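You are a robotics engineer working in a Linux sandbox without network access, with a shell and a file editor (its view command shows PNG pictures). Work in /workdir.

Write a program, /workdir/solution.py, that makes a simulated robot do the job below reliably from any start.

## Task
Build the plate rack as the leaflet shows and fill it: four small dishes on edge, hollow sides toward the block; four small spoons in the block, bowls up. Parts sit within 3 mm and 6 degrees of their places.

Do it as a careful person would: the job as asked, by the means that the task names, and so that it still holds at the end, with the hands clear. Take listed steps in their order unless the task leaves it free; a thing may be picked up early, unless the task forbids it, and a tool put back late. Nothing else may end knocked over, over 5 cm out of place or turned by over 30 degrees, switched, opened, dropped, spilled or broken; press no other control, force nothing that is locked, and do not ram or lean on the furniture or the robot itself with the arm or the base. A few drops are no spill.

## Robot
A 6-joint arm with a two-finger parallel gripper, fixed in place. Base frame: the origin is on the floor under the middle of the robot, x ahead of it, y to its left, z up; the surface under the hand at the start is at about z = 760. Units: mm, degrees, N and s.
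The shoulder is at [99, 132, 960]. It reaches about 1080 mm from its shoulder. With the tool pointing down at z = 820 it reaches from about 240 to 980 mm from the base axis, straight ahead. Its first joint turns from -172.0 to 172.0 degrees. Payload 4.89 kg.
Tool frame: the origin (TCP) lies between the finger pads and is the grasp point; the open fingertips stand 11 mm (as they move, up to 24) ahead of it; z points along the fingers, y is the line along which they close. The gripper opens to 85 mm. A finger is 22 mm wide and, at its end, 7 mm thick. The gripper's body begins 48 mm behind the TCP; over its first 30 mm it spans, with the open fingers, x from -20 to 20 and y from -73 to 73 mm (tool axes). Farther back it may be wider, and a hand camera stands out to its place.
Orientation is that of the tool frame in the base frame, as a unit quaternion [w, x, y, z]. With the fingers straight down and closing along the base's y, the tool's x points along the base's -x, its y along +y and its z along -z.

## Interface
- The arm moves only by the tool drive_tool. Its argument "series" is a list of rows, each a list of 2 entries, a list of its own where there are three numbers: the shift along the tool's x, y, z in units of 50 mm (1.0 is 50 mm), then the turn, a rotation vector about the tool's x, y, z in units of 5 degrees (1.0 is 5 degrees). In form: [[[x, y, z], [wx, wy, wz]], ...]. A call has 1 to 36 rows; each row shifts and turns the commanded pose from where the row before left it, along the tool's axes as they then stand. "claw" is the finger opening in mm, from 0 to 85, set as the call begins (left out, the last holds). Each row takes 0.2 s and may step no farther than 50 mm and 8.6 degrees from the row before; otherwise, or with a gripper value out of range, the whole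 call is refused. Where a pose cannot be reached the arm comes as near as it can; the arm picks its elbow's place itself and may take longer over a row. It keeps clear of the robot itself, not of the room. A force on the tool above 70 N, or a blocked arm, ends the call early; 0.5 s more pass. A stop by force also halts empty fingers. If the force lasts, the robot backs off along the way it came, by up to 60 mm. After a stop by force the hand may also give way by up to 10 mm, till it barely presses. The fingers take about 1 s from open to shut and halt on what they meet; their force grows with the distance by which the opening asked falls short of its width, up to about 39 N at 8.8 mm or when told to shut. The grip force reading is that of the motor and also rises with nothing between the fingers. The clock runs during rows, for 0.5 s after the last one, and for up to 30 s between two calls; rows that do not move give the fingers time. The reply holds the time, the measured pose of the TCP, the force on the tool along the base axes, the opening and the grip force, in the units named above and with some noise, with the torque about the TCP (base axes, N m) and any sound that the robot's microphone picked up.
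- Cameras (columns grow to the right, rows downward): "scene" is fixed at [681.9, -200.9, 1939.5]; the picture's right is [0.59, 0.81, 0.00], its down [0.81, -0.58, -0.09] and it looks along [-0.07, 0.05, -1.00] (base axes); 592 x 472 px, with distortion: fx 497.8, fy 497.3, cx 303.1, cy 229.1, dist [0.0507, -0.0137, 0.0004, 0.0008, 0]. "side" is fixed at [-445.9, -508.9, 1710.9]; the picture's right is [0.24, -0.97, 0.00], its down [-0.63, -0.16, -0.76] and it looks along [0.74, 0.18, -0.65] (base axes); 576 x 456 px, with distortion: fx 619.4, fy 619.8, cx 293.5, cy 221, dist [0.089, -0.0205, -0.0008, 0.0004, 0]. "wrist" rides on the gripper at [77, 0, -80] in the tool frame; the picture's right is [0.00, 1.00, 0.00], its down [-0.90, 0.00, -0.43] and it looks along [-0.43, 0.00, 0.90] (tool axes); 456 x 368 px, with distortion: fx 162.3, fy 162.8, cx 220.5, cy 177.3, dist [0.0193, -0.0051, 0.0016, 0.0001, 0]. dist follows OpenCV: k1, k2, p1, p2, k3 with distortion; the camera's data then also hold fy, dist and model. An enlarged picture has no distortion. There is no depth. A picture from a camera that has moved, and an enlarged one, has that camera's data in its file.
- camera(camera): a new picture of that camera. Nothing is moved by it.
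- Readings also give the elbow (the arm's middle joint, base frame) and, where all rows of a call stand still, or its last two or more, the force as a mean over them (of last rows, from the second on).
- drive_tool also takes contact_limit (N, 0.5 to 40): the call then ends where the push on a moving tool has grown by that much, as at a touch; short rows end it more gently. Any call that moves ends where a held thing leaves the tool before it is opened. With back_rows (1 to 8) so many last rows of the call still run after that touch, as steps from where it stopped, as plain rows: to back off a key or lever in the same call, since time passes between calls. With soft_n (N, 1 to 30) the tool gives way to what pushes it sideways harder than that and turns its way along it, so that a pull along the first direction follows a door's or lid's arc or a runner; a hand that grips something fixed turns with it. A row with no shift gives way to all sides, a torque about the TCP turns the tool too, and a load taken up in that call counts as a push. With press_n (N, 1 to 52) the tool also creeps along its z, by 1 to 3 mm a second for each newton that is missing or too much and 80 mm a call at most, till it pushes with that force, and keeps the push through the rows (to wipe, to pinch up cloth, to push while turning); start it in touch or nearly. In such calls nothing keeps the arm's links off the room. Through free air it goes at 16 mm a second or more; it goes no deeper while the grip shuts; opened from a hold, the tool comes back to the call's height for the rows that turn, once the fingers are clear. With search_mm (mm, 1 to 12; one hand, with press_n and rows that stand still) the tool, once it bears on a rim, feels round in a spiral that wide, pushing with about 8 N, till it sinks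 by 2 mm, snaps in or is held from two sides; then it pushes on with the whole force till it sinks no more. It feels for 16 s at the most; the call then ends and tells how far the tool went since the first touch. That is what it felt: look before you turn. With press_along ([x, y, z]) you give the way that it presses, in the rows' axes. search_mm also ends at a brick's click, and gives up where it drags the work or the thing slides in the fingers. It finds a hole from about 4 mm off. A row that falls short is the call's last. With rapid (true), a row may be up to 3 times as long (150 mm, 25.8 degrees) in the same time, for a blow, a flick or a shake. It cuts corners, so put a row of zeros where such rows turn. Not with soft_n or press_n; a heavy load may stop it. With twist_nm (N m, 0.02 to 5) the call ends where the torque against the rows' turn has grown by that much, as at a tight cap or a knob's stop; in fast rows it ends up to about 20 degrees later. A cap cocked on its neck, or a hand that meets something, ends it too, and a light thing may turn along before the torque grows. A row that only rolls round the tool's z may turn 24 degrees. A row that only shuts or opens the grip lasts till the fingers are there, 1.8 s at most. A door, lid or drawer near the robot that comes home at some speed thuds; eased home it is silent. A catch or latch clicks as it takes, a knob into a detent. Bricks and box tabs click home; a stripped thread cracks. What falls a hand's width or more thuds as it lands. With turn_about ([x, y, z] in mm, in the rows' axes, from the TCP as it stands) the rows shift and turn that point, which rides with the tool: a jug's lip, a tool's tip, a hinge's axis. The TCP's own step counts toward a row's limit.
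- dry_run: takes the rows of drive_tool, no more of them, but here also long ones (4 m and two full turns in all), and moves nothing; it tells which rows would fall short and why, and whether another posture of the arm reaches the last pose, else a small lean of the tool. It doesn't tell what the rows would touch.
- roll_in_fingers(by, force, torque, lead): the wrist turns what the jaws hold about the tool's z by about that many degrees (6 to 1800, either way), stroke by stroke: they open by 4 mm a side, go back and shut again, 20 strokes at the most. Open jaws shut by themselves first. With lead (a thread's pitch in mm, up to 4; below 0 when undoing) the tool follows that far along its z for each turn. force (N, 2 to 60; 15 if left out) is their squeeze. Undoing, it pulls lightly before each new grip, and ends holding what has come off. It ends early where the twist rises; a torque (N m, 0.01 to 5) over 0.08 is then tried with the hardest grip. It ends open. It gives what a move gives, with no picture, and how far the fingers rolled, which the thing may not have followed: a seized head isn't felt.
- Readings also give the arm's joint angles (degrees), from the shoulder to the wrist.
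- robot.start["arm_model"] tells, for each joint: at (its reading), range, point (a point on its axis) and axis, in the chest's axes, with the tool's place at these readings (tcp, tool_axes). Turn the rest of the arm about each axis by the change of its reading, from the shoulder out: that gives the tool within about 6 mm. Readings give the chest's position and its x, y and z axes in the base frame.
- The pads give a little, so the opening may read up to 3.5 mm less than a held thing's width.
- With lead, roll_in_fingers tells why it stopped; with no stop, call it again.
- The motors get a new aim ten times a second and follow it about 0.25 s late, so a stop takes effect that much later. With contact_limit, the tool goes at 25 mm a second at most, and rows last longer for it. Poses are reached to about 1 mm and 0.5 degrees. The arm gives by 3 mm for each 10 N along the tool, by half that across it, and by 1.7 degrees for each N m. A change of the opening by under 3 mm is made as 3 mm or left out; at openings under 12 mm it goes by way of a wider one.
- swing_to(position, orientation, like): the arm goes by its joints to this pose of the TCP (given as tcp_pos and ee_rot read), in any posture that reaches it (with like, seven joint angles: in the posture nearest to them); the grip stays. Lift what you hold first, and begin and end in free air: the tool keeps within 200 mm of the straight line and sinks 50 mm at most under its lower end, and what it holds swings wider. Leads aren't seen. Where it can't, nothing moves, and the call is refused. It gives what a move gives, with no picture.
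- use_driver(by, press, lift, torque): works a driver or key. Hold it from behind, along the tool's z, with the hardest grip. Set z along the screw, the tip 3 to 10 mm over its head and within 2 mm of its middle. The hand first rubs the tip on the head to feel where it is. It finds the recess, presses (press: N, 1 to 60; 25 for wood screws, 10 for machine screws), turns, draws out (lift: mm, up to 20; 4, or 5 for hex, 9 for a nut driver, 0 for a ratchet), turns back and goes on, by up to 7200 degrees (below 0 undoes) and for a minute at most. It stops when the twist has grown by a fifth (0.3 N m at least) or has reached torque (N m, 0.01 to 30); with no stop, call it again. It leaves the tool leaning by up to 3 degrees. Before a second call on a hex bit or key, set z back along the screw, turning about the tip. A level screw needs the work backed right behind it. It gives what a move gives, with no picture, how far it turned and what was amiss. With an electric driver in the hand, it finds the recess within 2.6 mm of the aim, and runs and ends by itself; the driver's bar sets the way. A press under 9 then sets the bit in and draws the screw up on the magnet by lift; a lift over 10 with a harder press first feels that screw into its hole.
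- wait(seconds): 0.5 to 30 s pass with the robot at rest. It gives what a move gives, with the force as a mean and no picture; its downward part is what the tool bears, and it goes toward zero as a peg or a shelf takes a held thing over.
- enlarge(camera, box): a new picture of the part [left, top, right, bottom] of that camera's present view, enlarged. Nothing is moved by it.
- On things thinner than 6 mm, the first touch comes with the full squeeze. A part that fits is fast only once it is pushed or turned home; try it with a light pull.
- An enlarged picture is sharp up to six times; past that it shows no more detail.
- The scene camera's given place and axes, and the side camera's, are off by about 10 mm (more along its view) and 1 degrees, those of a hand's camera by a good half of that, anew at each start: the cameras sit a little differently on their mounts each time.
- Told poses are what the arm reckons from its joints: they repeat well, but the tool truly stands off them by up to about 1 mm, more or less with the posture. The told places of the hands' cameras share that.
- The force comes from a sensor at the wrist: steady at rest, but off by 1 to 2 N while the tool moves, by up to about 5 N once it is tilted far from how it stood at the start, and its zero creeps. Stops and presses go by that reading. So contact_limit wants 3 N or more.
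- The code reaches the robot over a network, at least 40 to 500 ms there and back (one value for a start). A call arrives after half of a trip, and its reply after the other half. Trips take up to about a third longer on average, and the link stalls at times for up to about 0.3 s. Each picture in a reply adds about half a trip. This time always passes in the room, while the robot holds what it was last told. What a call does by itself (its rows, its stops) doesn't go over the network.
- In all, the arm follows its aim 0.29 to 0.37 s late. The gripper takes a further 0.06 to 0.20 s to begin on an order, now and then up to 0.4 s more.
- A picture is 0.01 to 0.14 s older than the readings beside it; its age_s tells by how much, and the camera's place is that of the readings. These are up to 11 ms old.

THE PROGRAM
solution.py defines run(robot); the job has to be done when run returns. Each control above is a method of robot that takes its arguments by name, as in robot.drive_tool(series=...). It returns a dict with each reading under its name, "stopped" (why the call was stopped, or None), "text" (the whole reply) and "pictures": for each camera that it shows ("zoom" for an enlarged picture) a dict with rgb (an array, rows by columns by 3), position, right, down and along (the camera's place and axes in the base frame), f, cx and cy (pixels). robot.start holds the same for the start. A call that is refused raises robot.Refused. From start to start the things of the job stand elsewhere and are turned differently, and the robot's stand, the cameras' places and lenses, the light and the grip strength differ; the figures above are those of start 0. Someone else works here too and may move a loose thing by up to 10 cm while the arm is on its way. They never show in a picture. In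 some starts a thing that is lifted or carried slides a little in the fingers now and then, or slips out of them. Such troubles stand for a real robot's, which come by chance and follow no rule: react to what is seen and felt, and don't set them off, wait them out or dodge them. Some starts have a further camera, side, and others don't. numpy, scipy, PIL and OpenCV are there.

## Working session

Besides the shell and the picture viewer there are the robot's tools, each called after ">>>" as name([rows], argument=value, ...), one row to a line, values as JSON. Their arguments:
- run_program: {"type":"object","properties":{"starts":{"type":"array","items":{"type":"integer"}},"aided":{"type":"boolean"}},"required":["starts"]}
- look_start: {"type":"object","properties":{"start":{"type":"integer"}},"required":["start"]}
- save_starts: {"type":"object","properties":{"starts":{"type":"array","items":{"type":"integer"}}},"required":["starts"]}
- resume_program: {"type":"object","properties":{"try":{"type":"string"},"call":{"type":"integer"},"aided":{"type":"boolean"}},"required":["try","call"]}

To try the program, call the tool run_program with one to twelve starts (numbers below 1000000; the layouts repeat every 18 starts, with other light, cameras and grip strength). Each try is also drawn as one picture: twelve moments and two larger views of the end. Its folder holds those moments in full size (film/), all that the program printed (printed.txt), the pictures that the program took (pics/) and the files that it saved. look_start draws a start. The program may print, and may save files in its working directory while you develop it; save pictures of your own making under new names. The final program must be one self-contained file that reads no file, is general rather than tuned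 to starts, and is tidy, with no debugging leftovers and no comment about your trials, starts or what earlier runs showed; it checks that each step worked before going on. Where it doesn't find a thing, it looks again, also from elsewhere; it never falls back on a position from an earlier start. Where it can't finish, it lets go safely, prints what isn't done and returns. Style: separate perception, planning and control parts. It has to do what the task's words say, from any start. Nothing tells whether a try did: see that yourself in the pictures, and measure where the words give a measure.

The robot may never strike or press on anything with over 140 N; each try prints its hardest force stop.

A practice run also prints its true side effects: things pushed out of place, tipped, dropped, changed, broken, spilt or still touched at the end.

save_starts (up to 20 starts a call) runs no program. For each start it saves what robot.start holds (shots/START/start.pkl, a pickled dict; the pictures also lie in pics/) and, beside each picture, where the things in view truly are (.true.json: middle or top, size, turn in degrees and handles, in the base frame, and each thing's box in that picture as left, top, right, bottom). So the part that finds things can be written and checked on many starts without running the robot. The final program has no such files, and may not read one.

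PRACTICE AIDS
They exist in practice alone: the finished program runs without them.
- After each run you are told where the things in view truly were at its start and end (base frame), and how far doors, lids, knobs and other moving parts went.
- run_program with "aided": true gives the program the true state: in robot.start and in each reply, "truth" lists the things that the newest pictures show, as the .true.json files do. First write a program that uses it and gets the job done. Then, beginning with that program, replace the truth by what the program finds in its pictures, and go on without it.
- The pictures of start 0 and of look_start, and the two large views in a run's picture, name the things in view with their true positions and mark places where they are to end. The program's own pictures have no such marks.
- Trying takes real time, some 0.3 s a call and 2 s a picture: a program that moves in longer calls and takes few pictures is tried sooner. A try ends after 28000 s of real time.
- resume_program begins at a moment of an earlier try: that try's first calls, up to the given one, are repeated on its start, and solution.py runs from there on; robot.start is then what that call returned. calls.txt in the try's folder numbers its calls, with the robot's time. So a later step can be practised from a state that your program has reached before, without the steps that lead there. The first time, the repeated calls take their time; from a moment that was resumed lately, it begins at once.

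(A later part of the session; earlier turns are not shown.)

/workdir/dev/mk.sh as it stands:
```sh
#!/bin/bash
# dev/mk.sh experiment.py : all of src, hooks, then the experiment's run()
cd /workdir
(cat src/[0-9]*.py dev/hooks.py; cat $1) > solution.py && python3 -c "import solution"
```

>>> run_program(starts=[171,172,173,174,175,176,177,178,179,180,181,182])

```text
start 171: the program ran to its end; ended at 1543 s after 941 calls; force stops 0; side effects: none; picture: runs/067_start171/film.png
truly, at the start (base frame, mm): plate rack base middle [686.0, -304.0, 776.0], turned -135.0 degrees; wire divider middle [535.0, -455.0, 833.0], turned -135.0 degrees; wire divider middle [512.0, -478.0, 833.0], turned -135.0 degrees; wire divider middle [490.0, -500.0, 833.0], turned -135.0 degrees; wire divider middle [467.0, -523.0, 833.0], turned -135.0 degrees; wire divider middle [444.0, -545.0, 833.0], turned -135.0 degrees; small steel dish middle [912.0, 56.0, 777.0], turned 50.0 degrees; small steel dish middle [806.0, -71.0, 777.0], turned 50.0 degrees; small steel dish middle [1120.0, -12.0, 776.0], turned 9.0 degrees; small steel dish middle [933.0, -178.0, 777.0], turned 50.0 degrees; spoon block middle [622.0, -162.0, 790.0], turned 96.0 degrees; small steel spoon middle [389.0, -535.0, 778.0], turned -135.0 degrees; small steel spoon middle [366.0, -557.0, 778.0], turned -135.0 degrees; small steel spoon middle [344.0, -580.0, 778.0], turned -135.0 degrees; small steel spoon middle [321.0, -603.0, 778.0], turned -135.0 degrees; small blue board middle [421.0, -513.0, 771.0], turned -135.0 degrees
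truly, at the end (base frame, mm): plate rack base middle [686.0, -304.0, 776.0], turned -135.0 degrees; wire divider middle [777.0, -214.0, 831.0], turned -135.0 degrees; wire divider middle [756.0, -235.0, 831.0], turned -135.0 degrees; wire divider middle [734.0, -257.0, 831.0], turned -135.0 degrees; wire divider middle [713.0, -278.0, 831.0], turned -135.0 degrees; wire divider middle [690.0, -301.0, 831.0], turned -135.0 degrees; small steel dish middle [746.0, -243.0, 849.0], turned -41.0 degrees; small steel dish middle [704.0, -287.0, 849.0], turned -45.0 degrees; small steel dish middle [768.0, -223.0, 849.0], turned -77.0 degrees; small steel dish middle [724.0, -264.0, 849.0], turned -43.0 degrees; spoon block middle [622.0, -367.0, 810.0], turned 45.0 degrees; small steel spoon middle [655.0, -400.0, 864.0], turned -135.0 degrees; small steel spoon middle [636.0, -380.0, 864.0], turned -135.0 degrees; small steel spoon middle [614.0, -359.0, 864.0], turned -135.0 degrees; small steel spoon middle [591.0, -336.0, 864.0], turned -135.0 degrees; plate rack leaflet middle [767.0, -484.0, 893.0], turned -135.0 degrees

start 172: the program ran to its end; ended at 2161 s after 1334 calls; force stops 0; side effects: none; picture: runs/067_start172/film.png
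truly, at the start (base frame, mm): plate rack base middle [509.0, -269.0, 776.0], turned -135.0 degrees; wire divider middle [358.0, -420.0, 833.0], turned -135.0 degrees; wire divider middle [336.0, -442.0, 833.0], turned -135.0 degrees; wire divider middle [313.0, -465.0, 833.0], turned -135.0 degrees; wire divider middle [290.0, -487.0, 833.0], turned -135.0 degrees; wire divider middle [268.0, -510.0, 833.0], turned -135.0 degrees; small steel dish middle [794.0, 83.0, 777.0], turned 39.0 degrees; small steel dish middle [665.0, -22.0, 777.0], turned 39.0 degrees; small steel dish middle [924.0, -37.0, 777.0], turned -50.0 degrees; small steel dish middle [770.0, -150.0, 777.0], turned 39.0 degrees; spoon block middle [365.0, -206.0, 790.0], turned 169.0 degrees; small steel spoon middle [212.0, -499.0, 778.0], turned -135.0 degrees; small steel spoon middle [190.0, -522.0, 778.0], turned -135.0 degrees; small steel spoon middle [167.0, -545.0, 778.0], turned -135.0 degrees; small steel spoon middle [144.0, -567.0, 778.0], turned -135.0 degrees; plate rack leaflet middle [590.0, -449.0, 893.0], turned -135.0 degrees
truly, at the end (base frame, mm): plate rack base middle [509.0, -269.0, 776.0], turned -135.0 degrees; wire divider middle [600.0, -179.0, 831.0], turned -135.0 degrees; wire divider middle [579.0, -200.0, 831.0], turned -135.0 degrees; wire divider middle [557.0, -221.0, 831.0], turned -135.0 degrees; wire divider middle [536.0, -242.0, 831.0], turned -135.0 degrees; wire divider middle [511.0, -267.0, 831.0], turned -135.0 degrees; small steel dish middle [570.0, -207.0, 849.0], turned -42.0 degrees; small steel dish middle [549.0, -230.0, 849.0], turned -43.0 degrees; small steel dish middle [591.0, -187.0, 849.0], turned 137.0 degrees; small steel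 dish middle [527.0, -251.0, 849.0], turned -36.0 degrees; spoon block middle [445.0, -332.0, 810.0], turned -135.0 degrees; small steel spoon middle [478.0, -366.0, 864.0], turned -136.0 degrees; small steel spoon middle [457.0, -345.0, 864.0], turned -135.0 degrees; small steel spoon middle [436.0, -323.0, 864.0], turned -136.0 degrees; small steel spoon middle [413.0, -300.0, 864.0], turned -135.0 degrees; plate rack leaflet middle [590.0, -449.0, 893.0], turned -135.0 degrees
Block: it is no longer where it was seen.
Dish: it is not seen to sit well in the fingers.
Dish: it is not seen to sit well in the fingers.

start 173: the program ran to its end; ended at 1749 s after 993 calls; force stops 0; side effects: none; picture: runs/067_start173/film.png
truly, at the start (base frame, mm): plate rack base middle [613.0, -225.0, 776.0], turned -136.0 degrees; wire divider middle [464.0, -384.0, 833.0], turned -135.0 degrees; wire divider middle [442.0, -407.0, 833.0], turned -135.0 degrees; wire divider middle [419.0, -429.0, 833.0], turned -135.0 degrees; wire divider middle [396.0, -452.0, 833.0], turned -135.0 degrees; wire divider middle [374.0, -475.0, 833.0], turned -135.0 degrees; small steel dish middle [876.0, 110.0, 777.0], turned 46.0 degrees; small steel dish middle [762.0, -11.0, 777.0], turned 46.0 degrees; small steel dish middle [1046.0, 17.0, 777.0], turned 62.0 degrees; small steel dish middle [923.0, -149.0, 777.0], turned 174.0 degrees; spoon block middle [404.0, -267.0, 797.0], turned 132.0 degrees; small steel spoon middle [318.0, -464.0, 778.0], turned -135.0 degrees; small steel spoon middle [296.0, -487.0, 778.0], turned -135.0 degrees; small steel spoon middle [273.0, -509.0, 778.0], turned -135.0 degrees; small steel spoon middle [250.0, -532.0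, 778.0], turned -135.0 degrees; lid middle [279.0, -781.0, 997.0], turned 45.0 degrees
truly, at the end (base frame, mm): plate rack base middle [613.0, -225.0, 776.0], turned -136.0 degrees; wire divider middle [706.0, -137.0, 831.0], turned -136.0 degrees; wire divider middle [684.0, -157.0, 831.0], turned -136.0 degrees; wire divider middle [662.0, -178.0, 831.0], turned -136.0 degrees; wire divider middle [640.0, -199.0, 831.0], turned -136.0 degrees; wire divider middle [617.0, -221.0, 831.0], turned -136.0 degrees; small steel dish middle [674.0, -164.0, 849.0], turned -42.0 degrees; small steel dish middle [631.0, -206.0, 849.0], turned -42.0 degrees; small steel dish middle [696.0, -145.0, 849.0], turned -45.0 degrees; small steel dish middle [655.0, -189.0, 850.0], turned 132.0 degrees; spoon block middle [548.0, -287.0, 810.0], turned -136.0 degrees; small steel spoon middle [580.0, -322.0, 864.0], turned -136.0 degrees; small steel spoon middle [559.0, -300.0, 864.0], turned -136.0 degrees; small steel spoon middle [540.0, -279.0, 864.0], turned -136.0 degrees; small steel spoon middle [516.0, -253.0, 864.0], turned -136.0 degrees; plate rack leaflet middle [696.0, -413.0, 893.0], turned -135.0 degrees

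start 174: the program ran to its end; ended at 1636 s after 1032 calls; force stops 0; side effects: none; picture: runs/067_start174/film.png
truly, at the start (base frame, mm): plate rack base middle [452.0, -272.0, 776.0], turned -130.0 degrees; wire divider middle [323.0, -455.0, 833.0], turned -135.0 degrees; wire divider middle [300.0, -478.0, 833.0], turned -135.0 degrees; wire divider middle [278.0, -500.0, 833.0], turned -135.0 degrees; wire divider middle [255.0, -523.0, 833.0], turned -135.0 degrees; wire divider middle [232.0, -545.0, 833.0], turned -135.0 degrees; small steel dish middle [767.0, 39.0, 777.0], turned 44.0 degrees; small steel dish middle [647.0, -76.0, 777.0], turned 44.0 degrees; small steel dish middle [890.0, -91.0, 777.0], turned 44.0 degrees; small steel dish middle [762.0, -195.0, 777.0], turned 44.0 degrees; spoon block middle [216.0, -383.0, 798.0], turned -36.0 degrees; small steel spoon middle [177.0, -535.0, 778.0], turned -135.0 degrees; small steel spoon middle [154.0, -557.0, 778.0], turned -135.0 degrees; small steel spoon middle [132.0, -580.0, 778.0], turned -135.0 degrees; small steel spoon middle [109.0, -603.0, 778.0], turned -135.0 degrees; small blue board middle [209.0, -513.0, 771.0], turned -135.0 degrees
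truly, at the end (base frame, mm): plate rack base middle [456.0, -273.0, 776.0], turned -131.0 degrees; wire divider middle [541.0, -177.0, 831.0], turned -131.0 degrees; wire divider middle [521.0, -200.0, 831.0], turned -131.0 degrees; wire divider middle [501.0, -222.0, 831.0], turned -131.0 degrees; wire divider middle [481.0, -245.0, 831.0], turned -131.0 degrees; wire divider middle [459.0, -269.0, 831.0], turned -132.0 degrees; small steel dish middle [513.0, -210.0, 849.0], turned -36.0 degrees; small steel dish middle [471.0, -252.0, 850.0], turned -38.0 degrees; small steel dish middle [531.0, -185.0, 850.0], turned -38.0 degrees; small steel dish middle [493.0, -231.0, 849.0], turned -33.0 degrees; spoon block middle [397.0, -340.0, 810.0], turned 49.0 degrees; small steel spoon middle [432.0, -373.0, 864.0], turned -131.0 degrees; small steel spoon middle [410.0, -353.0, 864.0], turned -131.0 degrees; small steel spoon middle [386.0, -331.0, 864.0], turned -131.0 degrees; small steel spoon middle [364.0, -312.0, 864.0], turned -130.0 degrees; plate rack leaflet middle [574.0, -472.0, 893.0], turned -135.0 degrees

start 175: the program ran to its end; ended at 2023 s after 1401 calls; force stops 0; side effects: none; picture: runs/067_start175/film.png
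truly, at the start (base frame, mm): plate rack base middle [638.0, -245.0, 776.0], turned -140.0 degrees; wire divider middle [500.0, -420.0, 833.0], turned -135.0 degrees; wire divider middle [477.0, -442.0, 833.0], turned -135.0 degrees; wire divider middle [454.0, -465.0, 833.0], turned -135.0 degrees; wire divider middle [432.0, -487.0, 833.0], turned -135.0 degrees; wire divider middle [409.0, -510.0, 833.0], turned -135.0 degrees; small steel dish middle [935.0, 93.0, 777.0], turned 39.0 degrees; small steel dish middle [806.0, -12.0, 777.0], turned 39.0 degrees; small steel dish middle [1101.0, -13.0, 777.0], turned -35.0 degrees; small steel dish middle [911.0, -140.0, 777.0], turned 39.0 degrees; spoon block middle [357.0, -366.0, 798.0], turned -90.0 degrees; small steel spoon middle [354.0, -499.0, 778.0], turned -135.0 degrees; small steel spoon middle [331.0, -522.0, 778.0], turned -135.0 degrees; small steel spoon middle [308.0, -545.0, 778.0], turned -135.0 degrees; small steel spoon middle [286.0, -567.0, 778.0], turned -135.0 degrees; small blue board middle [385.0, -477.0, 771.0], turned -135.0 degrees
truly, at the end (base frame, mm): plate rack base middle [638.0, -245.0, 776.0], turned -141.0 degrees; wire divider middle [737.0, -164.0, 831.0], turned -141.0 degrees; wire divider middle [714.0, -184.0, 831.0], turned -141.0 degrees; wire divider middle [691.0, -203.0, 831.0], turned -141.0 degrees; wire divider middle [668.0, -222.0, 831.0], turned -141.0 degrees; wire divider middle [642.0, -242.0, 831.0], turned -141.0 degrees; small steel dish middle [704.0, -189.0, 849.0], turned -49.0 degrees; small steel dish middle [658.0, -229.0, 850.0], turned 131.0 degrees; small steel dish middle [728.0, -173.0, 849.0], turned -71.0 degrees; small steel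 dish middle [683.0, -212.0, 850.0], turned -52.0 degrees; spoon block middle [569.0, -303.0, 810.0], turned -141.0 degrees; small steel spoon middle [599.0, -340.0, 864.0], turned -141.0 degrees; small steel spoon middle [579.0, -316.0, 864.0], turned -141.0 degrees; small steel spoon middle [561.0, -294.0, 864.0], turned -141.0 degrees; small steel spoon middle [539.0, -267.0, 864.0], turned -141.0 degrees; plate rack leaflet middle [732.0, -449.0, 893.0], turned -135.0 degrees
Dish: it is not seen to sit well in the fingers.
Dish: it is not seen to sit well in the fingers.
Dish: it is not in the fingers as it should be.
Dish: it is no longer where it was seen.

start 176: the program ran to its end; ended at 2120 s after 1399 calls; force stops 0; side effects: none; picture: runs/067_start176/film.png
truly, at the start (base frame, mm): plate rack base middle [571.0, -263.0, 776.0], turned -138.0 degrees; wire divider middle [429.0, -420.0, 833.0], turned -135.0 degrees; wire divider middle [406.0, -442.0, 833.0], turned -135.0 degrees; wire divider middle [384.0, -465.0, 833.0], turned -135.0 degrees; wire divider middle [361.0, -487.0, 833.0], turned -135.0 degrees; wire divider middle [338.0, -510.0, 833.0], turned -135.0 degrees; small steel dish middle [825.0, 89.0, 777.0], turned 49.0 degrees; small steel dish middle [717.0, -37.0, 777.0], turned 49.0 degrees; small steel dish middle [1008.0, 22.0, 777.0], turned -136.0 degrees; small steel dish middle [843.0, -145.0, 777.0], turned 49.0 degrees; spoon block middle [332.0, -323.0, 798.0], turned -40.0 degrees; small steel spoon middle [283.0, -499.0, 778.0], turned -135.0 degrees; small steel spoon middle [260.0, -522.0, 778.0], turned -135.0 degrees; small steel spoon middle [238.0, -545.0, 778.0], turned -135.0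 degrees; small steel spoon middle [215.0, -567.0, 778.0], turned -135.0 degrees; small blue board middle [315.0, -477.0, 771.0], turned -135.0 degrees
truly, at the end (base frame, mm): plate rack base middle [571.0, -261.0, 776.0], turned -138.0 degrees; wire divider middle [665.0, -175.0, 831.0], turned -138.0 degrees; wire divider middle [643.0, -196.0, 831.0], turned -138.0 degrees; wire divider middle [621.0, -216.0, 831.0], turned -138.0 degrees; wire divider middle [599.0, -236.0, 831.0], turned -138.0 degrees; wire divider middle [574.0, -258.0, 831.0], turned -138.0 degrees; small steel dish middle [633.0, -203.0, 849.0], turned -44.0 degrees; small steel dish middle [590.0, -245.0, 849.0], turned -48.0 degrees; small steel dish middle [656.0, -183.0, 849.0], turned 134.0 degrees; small steel dish middle [612.0, -224.0, 849.0], turned -38.0 degrees; spoon block middle [504.0, -322.0, 810.0], turned 42.0 degrees; small steel spoon middle [534.0, -355.0, 864.0], turned -138.0 degrees; small steel spoon middle [516.0, -335.0, 864.0], turned -138.0 degrees; small steel spoon middle [493.0, -310.0, 864.0], turned -138.0 degrees; small steel spoon middle [475.0, -291.0, 864.0], turned -138.0 degrees; plate rack leaflet middle [661.0, -449.0, 893.0], turned -135.0 degrees
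Spoon: it does not go in.
Spoon: it does not go in.

start 177: the program ran to its end; ended at 1432 s after 979 calls; force stops 0; side effects: none; picture: runs/067_start177/film.png
truly, at the start (base frame, mm): plate rack base middle [629.0, -259.0, 776.0], turned -136.0 degrees; wire divider middle [500.0, -420.0, 833.0], turned -135.0 degrees; wire divider middle [477.0, -442.0, 833.0], turned -135.0 degrees; wire divider middle [454.0, -465.0, 833.0], turned -135.0 degrees; wire divider middle [432.0, -487.0, 833.0], turned -135.0 degrees; wire divider middle [409.0, -510.0, 833.0], turned -135.0 degrees; small steel dish middle [907.0, 74.0, 777.0], turned 45.0 degrees; small steel dish middle [789.0, -44.0, 777.0], turned 45.0 degrees; small steel dish middle [1071.0, -59.0, 777.0], turned -24.0 degrees; small steel dish middle [907.0, -161.0, 777.0], turned 45.0 degrees; spoon block middle [373.0, -373.0, 798.0], turned -45.0 degrees; small steel spoon middle [354.0, -499.0, 778.0], turned -135.0 degrees; small steel spoon middle [331.0, -522.0, 778.0], turned -135.0 degrees; small steel spoon middle [308.0, -545.0, 778.0], turned -135.0 degrees; small steel spoon middle [286.0, -567.0, 778.0], turned -135.0 degrees; small blue board middle [385.0, -477.0, 771.0], turned -135.0 degrees
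truly, at the end (base frame, mm): plate rack base middle [629.0, -259.0, 776.0], turned -136.0 degrees; wire divider middle [721.0, -171.0, 831.0], turned -136.0 degrees; wire divider middle [700.0, -192.0, 831.0], turned -136.0 degrees; wire divider middle [678.0, -212.0, 831.0], turned -136.0 degrees; wire divider middle [656.0, -233.0, 831.0], turned -136.0 degrees; wire divider middle [633.0, -256.0, 831.0], turned -136.0 degrees; small steel dish middle [689.0, -199.0, 849.0], turned -42.0 degrees; small steel dish middle [647.0, -242.0, 849.0], turned -47.0 degrees; small steel dish middle [711.0, -178.0, 849.0], turned -57.0 degrees; small steel dish middle [669.0, -221.0, 849.0], turned -44.0 degrees; spoon block middle [564.0, -322.0, 810.0], turned 44.0 degrees; small steel spoon middle [594.0, -354.0, 864.0], turned -136.0 degrees; small steel spoon middle [573.0, -331.0, 864.0], turned -136.0 degrees; small steel spoon middle [555.0, -312.0, 864.0], turned -136.0 degrees; small steel spoon middle [535.0, -291.0, 864.0], turned -136.0 degrees; plate rack leaflet middle [732.0, -449.0, 893.0], turned -135.0 degrees

start 178: the program ran to its end; ended at 1603 s after 957 calls; force stops 0; side effects: none; picture: runs/067_start178/film.png
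truly, at the start (base frame, mm): plate rack base middle [625.0, -332.0, 776.0], turned -134.0 degrees; wire divider middle [500.0, -490.0, 833.0], turned -135.0 degrees; wire divider middle [477.0, -513.0, 833.0], turned -135.0 degrees; wire divider middle [454.0, -536.0, 833.0], turned -135.0 degrees; wire divider middle [432.0, -558.0, 833.0], turned -135.0 degrees; wire divider middle [409.0, -581.0, 833.0], turned -135.0 degrees; small steel dish middle [928.0, 7.0, 777.0], turned 37.0 degrees; small steel dish middle [795.0, -93.0, 777.0], turned 37.0 degrees; small steel dish middle [1028.0, -126.0, 777.0], turned 37.0 degrees; small steel dish middle [954.0, -294.0, 775.0], turned -147.0 degrees; spoon block middle [373.0, -443.0, 798.0], turned -45.0 degrees; small steel spoon middle [354.0, -570.0, 778.0], turned -135.0 degrees; small steel spoon middle [331.0, -593.0, 778.0], turned -135.0 degrees; small steel spoon middle [308.0, -615.0, 778.0], turned -135.0 degrees; small steel spoon middle [286.0, -638.0, 778.0], turned -135.0 degrees; small blue board middle [385.0, -548.0, 771.0], turned -135.0 degrees
truly, at the end (base frame, mm): plate rack base middle [625.0, -332.0, 776.0], turned -134.0 degrees; wire divider middle [715.0, -241.0, 831.0], turned -134.0 degrees; wire divider middle [694.0, -263.0, 831.0], turned -134.0 degrees; wire divider middle [673.0, -284.0, 831.0], turned -134.0 degrees; wire divider middle [652.0, -306.0, 831.0], turned -134.0 degrees; wire divider middle [629.0, -329.0, 831.0], turned -134.0 degrees; small steel dish middle [707.0, -251.0, 849.0], turned -42.0 degrees; small steel dish middle [644.0, -315.0, 849.0], turned -45.0 degrees; small steel dish middle [684.0, -271.0, 849.0], turned -47.0 degrees; small steel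 dish middle [664.0, -292.0, 849.0], turned 138.0 degrees; spoon block middle [563.0, -397.0, 810.0], turned 46.0 degrees; small steel spoon middle [597.0, -431.0, 864.0], turned -134.0 degrees; small steel spoon middle [576.0, -410.0, 864.0], turned -134.0 degrees; small steel spoon middle [554.0, -390.0, 864.0], turned -134.0 degrees; small steel spoon middle [530.0, -365.0, 864.0], turned -134.0 degrees; plate rack leaflet middle [732.0, -520.0, 893.0], turned -135.0 degrees

start 179: the program ran to its end; ended at 1800 s after 1108 calls; force stops 0; side effects: none; picture: runs/067_start179/film.png
truly, at the start (base frame, mm): plate rack base middle [538.0, -295.0, 776.0], turned -133.0 degrees; wire divider middle [394.0, -455.0, 833.0], turned -135.0 degrees; wire divider middle [371.0, -478.0, 833.0], turned -135.0 degrees; wire divider middle [348.0, -500.0, 833.0], turned -135.0 degrees; wire divider middle [326.0, -523.0, 833.0], turned -135.0 degrees; wire divider middle [303.0, -545.0, 833.0], turned -135.0 degrees; small steel dish middle [799.0, 35.0, 777.0], turned 46.0 degrees; small steel dish middle [685.0, -85.0, 777.0], turned 46.0 degrees; small steel dish middle [1003.0, -38.0, 776.0], turned -98.0 degrees; small steel dish middle [805.0, -199.0, 777.0], turned 46.0 degrees; spoon block middle [267.0, -408.0, 798.0], turned -45.0 degrees; small steel spoon middle [248.0, -535.0, 778.0], turned -135.0 degrees; small steel spoon middle [225.0, -557.0, 778.0], turned -135.0 degrees; small steel spoon middle [202.0, -580.0, 778.0], turned -135.0 degrees; small steel spoon middle [180.0, -603.0, 778.0], turned -135.0 degrees; large blue board middle [802.0, -82.0, 764.0], turned -134.0 degrees
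truly, at the end (base frame, mm): plate rack base middle [539.0, -295.0, 776.0], turned -133.0 degrees; wire divider middle [626.0, -202.0, 831.0], turned -133.0 degrees; wire divider middle [606.0, -224.0, 831.0], turned -133.0 degrees; wire divider middle [585.0, -246.0, 831.0], turned -133.0 degrees; wire divider middle [565.0, -268.0, 831.0], turned -133.0 degrees; wire divider middle [541.0, -293.0, 831.0], turned -133.0 degrees; small steel dish middle [596.0, -231.0, 849.0], turned -39.0 degrees; small steel dish middle [555.0, -276.0, 849.0], turned -43.0 degrees; small steel dish middle [618.0, -211.0, 849.0], turned 136.0 degrees; small steel dish middle [576.0, -255.0, 849.0], turned -34.0 degrees; spoon block middle [477.0, -361.0, 810.0], turned 47.0 degrees; small steel spoon middle [509.0, -391.0, 864.0], turned -132.0 degrees; small steel spoon middle [490.0, -373.0, 864.0], turned -132.0 degrees; small steel spoon middle [468.0, -353.0, 864.0], turned -133.0 degrees; small steel spoon middle [447.0, -332.0, 864.0], turned -133.0 degrees; plate rack leaflet middle [632.0, -482.0, 893.0], turned -135.0 degrees
Dish: it is no longer where it was seen.

start 180: the program ran to its end; ended at 2067 s after 1347 calls; force stops 0; side effects: none; picture: runs/067_start180/film.png
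truly, at the start (base frame, mm): plate rack base middle [606.0, -216.0, 776.0], turned -131.0 degrees; wire divider middle [464.0, -384.0, 833.0], turned -135.0 degrees; wire divider middle [442.0, -407.0, 833.0], turned -135.0 degrees; wire divider middle [419.0, -429.0, 833.0], turned -135.0 degrees; wire divider middle [396.0, -452.0, 833.0], turned -135.0 degrees; wire divider middle [374.0, -475.0, 833.0], turned -135.0 degrees; small steel dish middle [868.0, 112.0, 777.0], turned 47.0 degrees; small steel dish middle [755.0, -10.0, 777.0], turned 47.0 degrees; small steel dish middle [1042.0, 26.0, 777.0], turned 57.0 degrees; small steel dish middle [877.0, -122.0, 777.0], turned 47.0 degrees; spoon block middle [386.0, -321.0, 798.0], turned -48.0 degrees; small steel spoon middle [318.0, -464.0, 778.0], turned -135.0 degrees; small steel spoon middle [296.0, -487.0, 778.0], turned -135.0 degrees; small steel spoon middle [273.0, -509.0, 778.0], turned -135.0 degrees; small steel spoon middle [250.0, -532.0, 778.0], turned -135.0 degrees
truly, at the end (base frame, mm): plate rack base middle [606.0, -216.0, 776.0], turned -132.0 degrees; wire divider middle [691.0, -120.0, 831.0], turned -132.0 degrees; wire divider middle [672.0, -143.0, 831.0], turned -132.0 degrees; wire divider middle [652.0, -165.0, 831.0], turned -132.0 degrees; wire divider middle [632.0, -188.0, 831.0], turned -132.0 degrees; wire divider middle [610.0, -212.0, 831.0], turned -132.0 degrees; small steel dish middle [663.0, -151.0, 849.0], turned -37.0 degrees; small steel dish middle [623.0, -197.0, 849.0], turned -43.0 degrees; small steel dish middle [684.0, -130.0, 849.0], turned -39.0 degrees; small steel dish middle [643.0, -174.0, 849.0], turned -39.0 degrees; spoon block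 middle [547.0, -283.0, 810.0], turned 49.0 degrees; small steel spoon middle [583.0, -315.0, 864.0], turned -131.0 degrees; small steel spoon middle [561.0, -295.0, 864.0], turned -131.0 degrees; small steel spoon middle [538.0, -275.0, 864.0], turned -131.0 degrees; small steel spoon middle [515.0, -255.0, 864.0], turned -131.0 degrees; plate rack leaflet middle [696.0, -413.0, 893.0], turned -135.0 degrees
Block: it is no longer where it was seen.
Dish: the arm was stopped: stopped in row 6: the held thing left the tool; the commanded pose is now the measured one.
Dish: the arm was stopped: stopped in row 19: the held thing left the tool; the commanded pose is now the measured one.

start 181: the program ran to its end; ended at 2087 s after 1266 calls; force stops 0; side effects: none; picture: runs/067_start181/film.png
truly, at the start (base frame, mm): plate rack base middle [533.0, -216.0, 776.0], turned -138.0 degrees; wire divider middle [394.0, -384.0, 833.0], turned -135.0 degrees; wire divider middle [371.0, -407.0, 833.0], turned -135.0 degrees; wire divider middle [348.0, -429.0, 833.0], turned -135.0 degrees; wire divider middle [326.0, -452.0, 833.0], turned -135.0 degrees; wire divider middle [303.0, -475.0, 833.0], turned -135.0 degrees; small steel dish middle [800.0, 118.0, 777.0], turned 54.0 degrees; small steel dish middle [702.0, -15.0, 777.0], turned 54.0 degrees; small steel dish middle [995.0, 7.0, 777.0], turned 132.0 degrees; small steel dish middle [836.0, -114.0, 777.0], turned 54.0 degrees; spoon block middle [267.0, -337.0, 798.0], turned -45.0 degrees; small steel spoon middle [248.0, -464.0, 778.0], turned -135.0 degrees; small steel spoon middle [225.0, -487.0, 778.0], turned -135.0 degrees; small steel spoon middle [202.0, -509.0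, 778.0], turned -135.0 degrees; small steel spoon middle [180.0, -532.0, 778.0], turned -135.0 degrees; plate rack leaflet middle [626.0, -413.0, 893.0], turned -135.0 degrees
truly, at the end (base frame, mm): plate rack base middle [534.0, -215.0, 776.0], turned -139.0 degrees; wire divider middle [630.0, -131.0, 831.0], turned -139.0 degrees; wire divider middle [607.0, -151.0, 831.0], turned -139.0 degrees; wire divider middle [585.0, -170.0, 831.0], turned 41.0 degrees; wire divider middle [562.0, -190.0, 831.0], turned -139.0 degrees; wire divider middle [538.0, -212.0, 831.0], turned -139.0 degrees; small steel dish middle [599.0, -160.0, 849.0], turned -46.0 degrees; small steel dish middle [553.0, -198.0, 849.0], turned -44.0 degrees; small steel dish middle [622.0, -140.0, 850.0], turned 9.0 degrees; small steel dish middle [577.0, -180.0, 850.0], turned -37.0 degrees; spoon block middle [466.0, -274.0, 810.0], turned 41.0 degrees; small steel spoon middle [498.0, -311.0, 864.0], turned -139.0 degrees; small steel spoon middle [477.0, -288.0, 864.0], turned -139.0 degrees; small steel spoon middle [458.0, -267.0, 864.0], turned -139.0 degrees; small steel spoon middle [436.0, -240.0, 864.0], turned -139.0 degrees; plate rack leaflet middle [626.0, -413.0, 893.0], turned -135.0 degrees
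Divider: it does not come up.
Dish: the arm was stopped: stopped in row 6: the held thing left the tool; the commanded pose is now the measured one.

start 182: the program ran to its end; ended at 1337 s after 941 calls; force stops 0; side effects: none; picture: runs/067_start182/film.png
truly, at the start (base frame, mm): plate rack base middle [526.0, -202.0, 776.0], turned -144.0 degrees; wire divider middle [394.0, -384.0, 833.0], turned -135.0 degrees; wire divider middle [371.0, -407.0, 833.0], turned -135.0 degrees; wire divider middle [348.0, -429.0, 833.0], turned -135.0 degrees; wire divider middle [326.0, -452.0, 833.0], turned -135.0 degrees; wire divider middle [303.0, -475.0, 833.0], turned -135.0 degrees; small steel dish middle [800.0, 118.0, 777.0], turned 45.0 degrees; small steel dish middle [683.0, 0.0, 777.0], turned 45.0 degrees; small steel dish middle [1005.0, 10.0, 777.0], turned -126.0 degrees; small steel dish middle [859.0, -168.0, 777.0], turned 48.0 degrees; spoon block middle [267.0, -337.0, 798.0], turned -45.0 degrees; small steel spoon middle [248.0, -464.0, 778.0], turned -135.0 degrees; small steel spoon middle [225.0, -487.0, 778.0], turned -135.0 degrees; small steel spoon middle [202.0, -509.0, 778.0], turned -135.0 degrees; small steel spoon middle [180.0, -532.0, 778.0], turned -135.0 degrees; small blue board middle [279.0, -442.0, 771.0], turned -135.0 degrees
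truly, at the end (base frame, mm): plate rack base middle [526.0, -202.0, 776.0], turned -144.0 degrees; wire divider middle [629.0, -127.0, 831.0], turned -144.0 degrees; wire divider middle [605.0, -145.0, 831.0], turned -144.0 degrees; wire divider middle [581.0, -163.0, 831.0], turned -144.0 degrees; wire divider middle [556.0, -180.0, 831.0], turned -144.0 degrees; wire divider middle [528.0, -201.0, 831.0], turned -144.0 degrees; small steel dish middle [595.0, -152.0, 849.0], turned -52.0 degrees; small steel dish middle [546.0, -187.0, 849.0], turned -55.0 degrees; small steel dish middle [619.0, -135.0, 849.0], turned 126.0 degrees; small steel dish middle [570.0, -169.0, 849.0], turned -50.0 degrees; spoon block middle [453.0, -255.0, 810.0], turned 36.0 degrees; small steel spoon middle [480.0, -294.0, 864.0], turned -144.0 degrees; small steel spoon middle [463.0, -270.0, 864.0], turned -144.0 degrees; small steel spoon middle [446.0, -245.0, 864.0], turned -144.0 degrees; small steel spoon middle [425.0, -218.0, 864.0], turned -144.0 degrees; large blue board middle [801.0, 0.0, 764.0], turned -135.0 degrees
```

```bash
cd /workdir; dev/mk.sh dev/none.py; cat dev/d.sh; cat dev/tools.py | head -60; grep -n "def fit_held" -B22 -A32 src/2*.py
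```

```text
d () 
{ 
    grep -v "dry run\|no route overlook" runs/$1/debug.txt | awk -v a=$2 -v b=$3 '{t=substr($1,2)+0} t>=a&&t<=b' | cut -c1-${4:-200}
}
import pickle,glob,json,sys,os,time
for f in sorted(glob.glob('/workdir/src/[0-9]*.py')): exec(compile(open(f).read(),f,'exec'))
np.set_printoptions(precision=2,suppress=True,linewidth=200)
U=unit([-1,-1,0]); V=unit([1,-1,0])
def load(path):
    if not path.endswith('.pkl'): path=f'/workdir/runs/{path}/log.pkl'
    out=[]
    for d in pickle.load(open(path,'rb')):
        v=View.__new__(View); v.__dict__.update(d); out.append(v)
    return out
def draw(v,items=None,scale=1,text=''):
    im=cv2.resize(v.rgb,None,fx=scale,fy=scale,interpolation=cv2.INTER_CUBIC)
    if items is None: items=[f[:2] for f in v.fits[-6:]]; text+=' '+' '.join('%.2f'%f[2] for f in v.fits[-6:])
    for rows,T in items:
        P=apply(T,rows[:,:3]); side=unit(np.cross(rows[:,3:6]@T[:3,:3].T,P-v.eye[:3,3]))
        for sg in (1,-1):
            Q=P+sg*side*rows[:,6:7]
            for q,h in zip(v.project(Q),v.shows(Q)):
                if np.abs(q).max()<5000: cv2.circle(im,tuple(np.int32(np.round(((q+.5)*scale-.5)*16))),14,(0,255,0) if h else (255,0,0),-1,cv2.LINE_AA,4)
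    cv2.putText(im,text,(3,14),0,.45,(255,255,0),1,cv2.LINE_AA)
    return im
def show(ims,path='/workdir/pics/a.png',cols=3):
    h=max(i.shape[0] for i in ims); w=max(i.shape[1] for i in ims); rows=-(-len(ims)//cols); W=np.zeros((rows*h,min(cols,len(ims))*w,3),np.uint8)
    for k,i in enumerate(ims): W[k//cols*h:k//cols*h+i.shape[0],k%cols*w:k%cols*w+i.shape[1]]=i
    cv2.imwrite(path,W[...,::-1])
KINDS={k.name:k for k in (BASE,LEAFLET,DIVIDER,BLOCK,DISH,SPOON)}
def unpack(x): k=KINDS[x[0]]; return Thing(k,x[1],None if x[2] is None else (LAID_OUT if x[2] else FALLEN)[k],x[3])
def state(run,n):
    c=pickle.load(open(f'/workdir/runs/{run}/checkpoints.pkl','rb'))[n]; e=Bench()
    e.table,e.base,e.leaflet,e.row,e.failed_grasps=c['table'],c['base'],c['leaflet'],c['row'],c['failed']
    e.front=c.get('front',e.leaflet@shift(0,-284.5,0))
    c.setdefault('vacated',[]); e.built=[PLACES[i] for i in c['built']]; e.loose=[unpack(x) for x in c['loose']]; e.phantoms=[unpack(x) for x in c['phantoms']]; e.vacated=[unpack(x) for x in c['vacated']]
    k=Kinematics.__new__(Kinematics); k.__dict__.update(c['kin']); k.stand=[Solid(*s) for s in k.stand]
    return e,k,c
if __name__=='__main__':
    L=load(sys.argv[1]); sc=float(sys.argv[2]); idx=[int(i) for i in sys.argv[3:]] or range(len(L))
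    show([draw(L[i],None,sc,'%d t%.0f'%(i,L[i].clock)) for i in idx],cols=max(1,int(4.2/sc)))
src/22_search.py-201-    if thing.kind is SPOON and thing.fallen:
src/22_search.py-202-        guesses += [thing.pose @ turn(EX, degrees) for degrees in (-60, -30, 30, 60, 90)]
src/22_search.py-203-    result = best_of(fit(views, thing.kind.outline, guess, thing.lie.spread) for guess in guesses)
src/22_search.py-204-    return fit(views, thing.kind.outline, result.pose, thing.lie.spread) if thing.fallen else result
src/22_search.py-205-
src/22_search.py-206-
src/22_search.py-207-def fit_rack(views, base, built):
src/22_search.py-208-    """The base near the pose that it had."""
src/22_search.py-209-    outline = rack_outline(built, apply(inverse(base), np.mean([view.eye[:3, 3] for view in views], axis=0)))
src/22_search.py-210-    return fit(views, outline, base, (3, 3, 0, 0, 0, 1))
src/22_search.py-211-
src/22_search.py-212-
src/22_search.py-213-def held_outline(kind, where, view):
src/22_search.py-214-    """What a view shows of a thing in the fingers."""
src/22_search.py-215-    if kind is DISH:
src/22_search.py-216-        return dish_profile(apply(inverse(where), view.eye[:3, 3]))
src/22_search.py-217-    return HELD_SPOON if kind is SPOON else kind.outline
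src/22_search.py-218-
src/22_search.py-219-
src/22_search.py-220-SLIDES = {BLOCK: [-4 * UP, -8 * UP, -12 * UP, 30 * EX, -30 * EX], SPOON: np.outer((4, 8, 12, -4, -8, -12), EX)}
src/22_search.py-221-
src/22_search.py-222-
src/22_search.py:223:def fit_held(view, kind, where, play):
src/22_search.py-224-    """The pose of a thing in the fingers: near where it sat, slid along where that shows, or else turned."""
src/22_search.py-225-    pads = apply(inverse(where) @ view.tool, [[0, 0, fingertip(0) - 6]])
src/22_search.py-226-    about, play = where @ shift(kind.outline[cdist(pads, kind.outline[:, :3]).argmin(), :3]), np.array(play)
src/22_search.py-227-
src/22_search.py-228-    def attempt(slip, spread=play, reaches=(8, 3, 1.5)):
src/22_search.py-229-        guess = about @ nudge(slip) @ inverse(about) @ where
src/22_search.py-230-        result = fit([view], held_outline(kind, guess, view), guess, spread, reaches, about=about)
src/22_search.py-231-        return result._replace(quality=0.0) if kind is DIVIDER and edge_on(view, kind, result.pose) else result
src/22_search.py-232-
src/22_search.py-233-    def improved(best, others, margin):
src/22_search.py-234-        others = [other._replace(quality=other.quality * np.sqrt(min(other.shown / max(best.shown, 1), 1)))
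src/22_search.py-235-                  for other in others]
src/22_search.py-236-        return best_of([best] + [other for other in others if other.quality > max(best.quality + margin, 0.4)])
src/22_search.py-237-
src/22_search.py-238-    best = improved(attempt(np.zeros(6)), (attempt(np.r_[slide, 0, 0, 0]) for slide in SLIDES.get(kind, [])), 0.1)
src/22_search.py-239-    for turns, looseness, reaches in ((range(-16, 17, 4), 1, (8, 3, 1.5)), (range(-48, 49, 12), 3, (20, 8, 3, 1.5))):
src/22_search.py-240-        if best.quality < 0.45:
src/22_search.py-241-            spread = play * np.where(play > 0.6, looseness, 1)
src/22_search.py-242-            slips = [np.eye(6)[axis] * degrees for axis in (3, 4, 5) if play[axis] > 1.5 for degrees in turns]
src/22_search.py-243-            best = improved(best, (attempt(slip, spread, reaches) for slip in slips), 0.15)
src/22_search.py-244-    return best
src/22_search.py-245-
src/22_search.py-246-
src/22_search.py-247-STANDING = {DIVIDER: 0.26, BLOCK: 0.35, DISH: 0.41, SPOON: 0.33}   # the least quality of a true fit on the rack
src/22_search.py-248-
src/22_search.py-249-
src/22_search.py-250-def fit_standing(views, place, base):
src/22_search.py-251-    """A part in its place on the rack, where it may lean a little; a dish leans back on a divider."""
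src/22_search.py-252-    where, kind, spread = base @ place.pose, place.kind, (1.5, 1.5, 1.5, 2.5, 2.5, 2)
src/22_search.py-253-    foot = pose(base[:3, :3], [*where[:2, 3], base[2, 3] + place.sunk])
src/22_search.py-254-    if kind is DISH:
src/22_search.py-255-        where, spread = where @ turn_at([-RIM, 0, 0], EY, 4), (1.5, 1.5, 1, 0, 1, 1)
```

>>> run_program(starts=[172,175,176])

```text
start 172: the program ran to its end; ended at 2281 s after 1413 calls; force stops 0; side effects: none; picture: runs/068_start172/film.png
truly, at the start (base frame, mm): plate rack base middle [509.0, -269.0, 776.0], turned -135.0 degrees; wire divider middle [358.0, -420.0, 833.0], turned -135.0 degrees; wire divider middle [336.0, -442.0, 833.0], turned -135.0 degrees; wire divider middle [313.0, -465.0, 833.0], turned -135.0 degrees; wire divider middle [290.0, -487.0, 833.0], turned -135.0 degrees; wire divider middle [268.0, -510.0, 833.0], turned -135.0 degrees; small steel dish middle [794.0, 83.0, 777.0], turned 39.0 degrees; small steel dish middle [665.0, -22.0, 777.0], turned 39.0 degrees; small steel dish middle [924.0, -37.0, 777.0], turned -50.0 degrees; small steel dish middle [770.0, -150.0, 777.0], turned 39.0 degrees; spoon block middle [365.0, -206.0, 790.0], turned 169.0 degrees; small steel spoon middle [212.0, -499.0, 778.0], turned -135.0 degrees; small steel spoon middle [190.0, -522.0, 778.0], turned -135.0 degrees; small steel spoon middle [167.0, -545.0, 778.0], turned -135.0 degrees; small steel spoon middle [144.0, -567.0, 778.0], turned -135.0 degrees; plate rack leaflet middle [590.0, -449.0, 893.0], turned -135.0 degrees
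truly, at the end (base frame, mm): plate rack base middle [509.0, -269.0, 776.0], turned -135.0 degrees; wire divider middle [600.0, -179.0, 831.0], turned -135.0 degrees; wire divider middle [579.0, -200.0, 831.0], turned -135.0 degrees; wire divider middle [557.0, -221.0, 831.0], turned -135.0 degrees; wire divider middle [536.0, -242.0, 831.0], turned -135.0 degrees; wire divider middle [511.0, -267.0, 831.0], turned -135.0 degrees; small steel dish middle [569.0, -208.0, 849.0], turned -43.0 degrees; small steel dish middle [549.0, -230.0, 849.0], turned -43.0 degrees; small steel dish middle [591.0, -188.0, 849.0], turned 171.0 degrees; small steel dish middle [528.0, -252.0, 850.0], turned -39.0 degrees; spoon block middle [445.0, -333.0, 810.0], turned -135.0 degrees; small steel spoon middle [479.0, -367.0, 864.0], turned -135.0 degrees; small steel spoon middle [457.0, -345.0, 864.0], turned -135.0 degrees; small steel spoon middle [436.0, -324.0, 864.0], turned -135.0 degrees; small steel spoon middle [412.0, -300.0, 864.0], turned -135.0 degrees; plate rack leaflet middle [590.0, -449.0, 893.0], turned -135.0 degrees
t789 Dish: it is not seen to sit well in the fingers.
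t1014 Dish: it is not seen to sit well in the fingers.
t1612 Dish: it is not seen to sit well in the fingers.

start 175: the program ran to its end; ended at 1843 s after 1265 calls; force stops 0; side effects: none; picture: runs/068_start175/film.png
truly, at the start (base frame, mm): plate rack base middle [638.0, -245.0, 776.0], turned -140.0 degrees; wire divider middle [500.0, -420.0, 833.0], turned -135.0 degrees; wire divider middle [477.0, -442.0, 833.0], turned -135.0 degrees; wire divider middle [454.0, -465.0, 833.0], turned -135.0 degrees; wire divider middle [432.0, -487.0, 833.0], turned -135.0 degrees; wire divider middle [409.0, -510.0, 833.0], turned -135.0 degrees; small steel dish middle [935.0, 93.0, 777.0], turned 39.0 degrees; small steel dish middle [806.0, -12.0, 777.0], turned 39.0 degrees; small steel dish middle [1101.0, -13.0, 777.0], turned -35.0 degrees; small steel dish middle [911.0, -140.0, 777.0], turned 39.0 degrees; spoon block middle [357.0, -366.0, 798.0], turned -90.0 degrees; small steel spoon middle [354.0, -499.0, 778.0], turned -135.0 degrees; small steel spoon middle [331.0, -522.0, 778.0], turned -135.0 degrees; small steel spoon middle [308.0, -545.0, 778.0], turned -135.0 degrees; small steel spoon middle [286.0, -567.0, 778.0], turned -135.0 degrees; small blue board middle [385.0, -477.0, 771.0], turned -135.0 degrees
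truly, at the end (base frame, mm): plate rack base middle [638.0, -245.0, 776.0], turned -140.0 degrees; wire divider middle [737.0, -164.0, 831.0], turned -140.0 degrees; wire divider middle [714.0, -183.0, 831.0], turned -140.0 degrees; wire divider middle [691.0, -202.0, 831.0], turned -140.0 degrees; wire divider middle [667.0, -221.0, 831.0], turned -140.0 degrees; wire divider middle [642.0, -242.0, 831.0], turned -140.0 degrees; small steel dish middle [703.0, -189.0, 849.0], turned -48.0 degrees; small steel dish middle [657.0, -228.0, 849.0], turned -51.0 degrees; small steel dish middle [727.0, -172.0, 849.0], turned -74.0 degrees; small steel dish middle [681.0, -210.0, 849.0], turned -50.0 degrees; spoon block middle [569.0, -303.0, 810.0], turned -140.0 degrees; small steel spoon middle [598.0, -338.0, 864.0], turned -139.0 degrees; small steel spoon middle [580.0, -318.0, 864.0], turned -141.0 degrees; small steel spoon middle [560.0, -293.0, 864.0], turned -141.0 degrees; small steel spoon middle [539.0, -268.0, 864.0], turned -141.0 degrees; plate rack leaflet middle [732.0, -449.0, 893.0], turned -135.0 degrees
t980 Dish: the arm was stopped: stopped in row 7: the held thing left the tool; the commanded pose is now the measured one.
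t1242 Spoon: the arm was stopped: stopped in row 21: the held thing left the tool; the commanded pose is now the measured one.

start 176: the program ran to its end; ended at 1797 s after 1143 calls; force stops 0; side effects: none; picture: runs/068_start176/film.png
truly, at the start (base frame, mm): plate rack base middle [571.0, -263.0, 776.0], turned -138.0 degrees; wire divider middle [429.0, -420.0, 833.0], turned -135.0 degrees; wire divider middle [406.0, -442.0, 833.0], turned -135.0 degrees; wire divider middle [384.0, -465.0, 833.0], turned -135.0 degrees; wire divider middle [361.0, -487.0, 833.0], turned -135.0 degrees; wire divider middle [338.0, -510.0, 833.0], turned -135.0 degrees; small steel dish middle [825.0, 89.0, 777.0], turned 49.0 degrees; small steel dish middle [717.0, -37.0, 777.0], turned 49.0 degrees; small steel dish middle [1008.0, 22.0, 777.0], turned -136.0 degrees; small steel dish middle [843.0, -145.0, 777.0], turned 49.0 degrees; spoon block middle [332.0, -323.0, 798.0], turned -40.0 degrees; small steel spoon middle [283.0, -499.0, 778.0], turned -135.0 degrees; small steel spoon middle [260.0, -522.0, 778.0], turned -135.0 degrees; small steel spoon middle [238.0, -545.0, 778.0], turned -135.0 degrees; small steel spoon middle [215.0, -567.0, 778.0], turned -135.0 degrees; small blue board middle [315.0, -477.0, 771.0], turned -135.0 degrees
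truly, at the end (base frame, mm): plate rack base middle [571.0, -264.0, 776.0], turned -139.0 degrees; wire divider middle [667.0, -179.0, 831.0], turned -139.0 degrees; wire divider middle [645.0, -199.0, 831.0], turned -139.0 degrees; wire divider middle [622.0, -219.0, 831.0], turned -139.0 degrees; wire divider middle [600.0, -239.0, 831.0], turned -139.0 degrees; wire divider middle [575.0, -261.0, 831.0], turned -139.0 degrees; small steel dish middle [635.0, -207.0, 849.0], turned -44.0 degrees; small steel dish middle [591.0, -248.0, 849.0], turned -49.0 degrees; small steel dish middle [658.0, -187.0, 849.0], turned 133.0 degrees; small steel dish middle [613.0, -228.0, 849.0], turned -38.0 degrees; spoon block middle [503.0, -323.0, 810.0], turned 41.0 degrees; small steel spoon middle [535.0, -359.0, 864.0], turned -139.0 degrees; small steel spoon middle [512.0, -334.0, 864.0], turned -139.0 degrees; small steel spoon middle [492.0, -312.0, 864.0], turned -139.0 degrees; small steel spoon middle [475.0, -293.0, 864.0], turned -139.0 degrees; plate rack leaflet middle [661.0, -449.0, 893.0], turned -135.0 degrees
t1442 Spoon: the arm was stopped: stopped in row 6: the held thing left the tool; the commanded pose is now the measured one.
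```

```bash
cd /workdir; cp /tmp/final_v56.py solution.py; grep -n "load \[\|!!\|== take dish\|== recover\|== deliver dish" runs/068_start172/debug.txt | awk -F: '{print $2$3$4}' | awk '{t=substr($1,2)+0} t>700&&t<1900' | cut -c1-170
```

```text
t709   load [88] q0.89 [-0.51 -0.18 -0.35] [ 0.    0.27 -0.06]
t716   load [90] q0.77 [0.04 0.03 0.31] [0.02 0.14 0.03]
t770 == take dish w 16.3  merit 9 direct z [ 0.08 -0.74 -0.67] at [-8. 76. 10.]
t789   load [98] q0.00 [ 0.02  0.03 -0.22] [-0.11 -0.23 -0.49]
t789 !! Dish it is not seen to sit well in the fingers.
t789 == recover dish w 2.3 #7
t796   load [99] q0.00 [ 0.01  0.02 -0.06] [-0.08 -0.08 -0.28]
t992 == take dish w 16.0  merit 18 direct z [-0.37  0.64 -0.67] at [ 38. -66.  10.]
t1014   load [130] q0.01 [-0.02 -0.03  0.06] [0.08 0.09 0.38]
t1014 !! Dish it is not seen to sit well in the fingers.
t1014 == recover dish w 2.3 #9
t1021   load [131] q0.04 [-0.   -0.   -0.01] [-0.   -0.    0.05]
t1225 == take dish w 15.6  merit 22 direct z [-0.73 -0.15 -0.67] at [75. 16. 10.]
t1250   load [162] q0.36 [ 0.02 -0.05  0.26] [0.12 0.28 0.63]
t1250 == deliver dish w 1.9 
t1261   load [164] q0.60 [-0.01  0.02  0.26] [ 0.17  0.4  -0.27]
t1332 == take dish w 16.0  merit 17 direct z [ 0.08 -0.74 -0.67] at [-8. 76. 10.]
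t1359   load [170] q0.46 [0.5  0.84 0.13] [ -0.01   0.05 -10.18]
t1359 == deliver dish w 2.3 
t1370   load [172] q0.42 [-0.19 -1.14 -0.03] [-0.06 -0.15 12.08]
t1455 == take dish w 16.0  merit 17 direct z [ 0.23 -0.71 -0.67] at [-24.  73.  10.]
t1481   load [178] q0.48 [-0.06  0.13 -0.22] [-0.45 -0.43 -1.6 ]
t1481 == deliver dish w 2.3 
t1492   load [180] q0.54 [-0.04 -0.08 -0.03] [-0.07 -0.03  1.04]
t1584 == take dish w 16.0  merit 17 direct z [ 0.08 -0.74 -0.67] at [-8. 76. 10.]
t1612   load [186] q0.00 [ 0.   -0.    0.01] [0.02 0.01 0.05]
t1612 !! Dish it is not seen to sit well in the fingers.
t1612 == recover dish w 2.3 #14
t1619   load [187] q0.00 [ 0.  0. -0.] [-0. -0.  0.]
t1824 == take dish w 16.0  merit 15 direct z [-0.23 -0.71 -0.67] at [24. 73. 10.]
t1849   load [218] q0.73 [-0.02  0.05  0.14] [ 0.15  0.3  -0.67]
t1849 == deliver dish w 1.9 
t1861   load [220] q0.60 [ 0.02 -0.05  0.08] [0.02 0.09 0.7 ]
```

```bash
cd /workdir; python3 dev/tools.py 068_start172 1 98 99 130 131 162 164 170 172 186 187 218 220; source dev/d.sh; d 068_start172 765 860 170
```

```text
t765   fit inspect dish [95, 96] q0.81 n180 [ 1. -1.  0.] [1. 2. 0.] [ 771. -150.  786.] tilt 1
t770 == take dish w 16.3  merit 9 direct z [ 0.08 -0.74 -0.67] at [-8. 76. 10.]
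t771   fit confirm dish [97] q0.87 n74 [-0.95  0.87 -0.89] [-0.53 -0.74  0.  ]
t777   creep True [ 0.17  0.27 -0.01] F [2.5, 0.8, 2.0]
t779   stop {'claw': 7.5} [763.  -73.5 797.7] F [2.22, 0.86, 3.69] w 11.8 g 0.0 stopped in row 1: the held thing left the tool; th 
t781 grip 7.5 [763.  -73.6 798.1] F [2.75, 0.22, 2.77] w 7.6 g 0.0  
t783 grip 0 [762.9 -73.6 798.9] F [2.57, 0.35, 4.48] w 4.2 g 24.7  
t789   load [98] q0.00 [ 0.02  0.03 -0.22] [-0.11 -0.23 -0.49]
t789 !! Dish: it is not seen to sit well in the fingers.
t789 == recover dish w 2.3 #7
t796   load [99] q0.00 [ 0.01  0.02 -0.06] [-0.08 -0.08 -0.28]
t810   stop {'contact_limit': 4} [765.3 -71.9 797.5] F [2.0, 0.3, 2.6] w 0.0 g 23.1 stopped in row 9: the held thing left the tool; th 
t813   creep True [0.1 0.1 0. ] F [2.4, 0.4, 2.4]
t816 grip 12.5 [763.  -73.5 796.5] F [2.34, 0.7, 2.42] w 12.9 g 0.0  
t843   fit fit_rack 256 [103] q0.74 n256 [-0.48  0.06  0.  ] [ 0.    0.   -0.11]
t843   fit fit_rack 256 [104] q0.59 n256 [-0.46 -0.39  0.  ] [ 0.    0.   -0.03]
```

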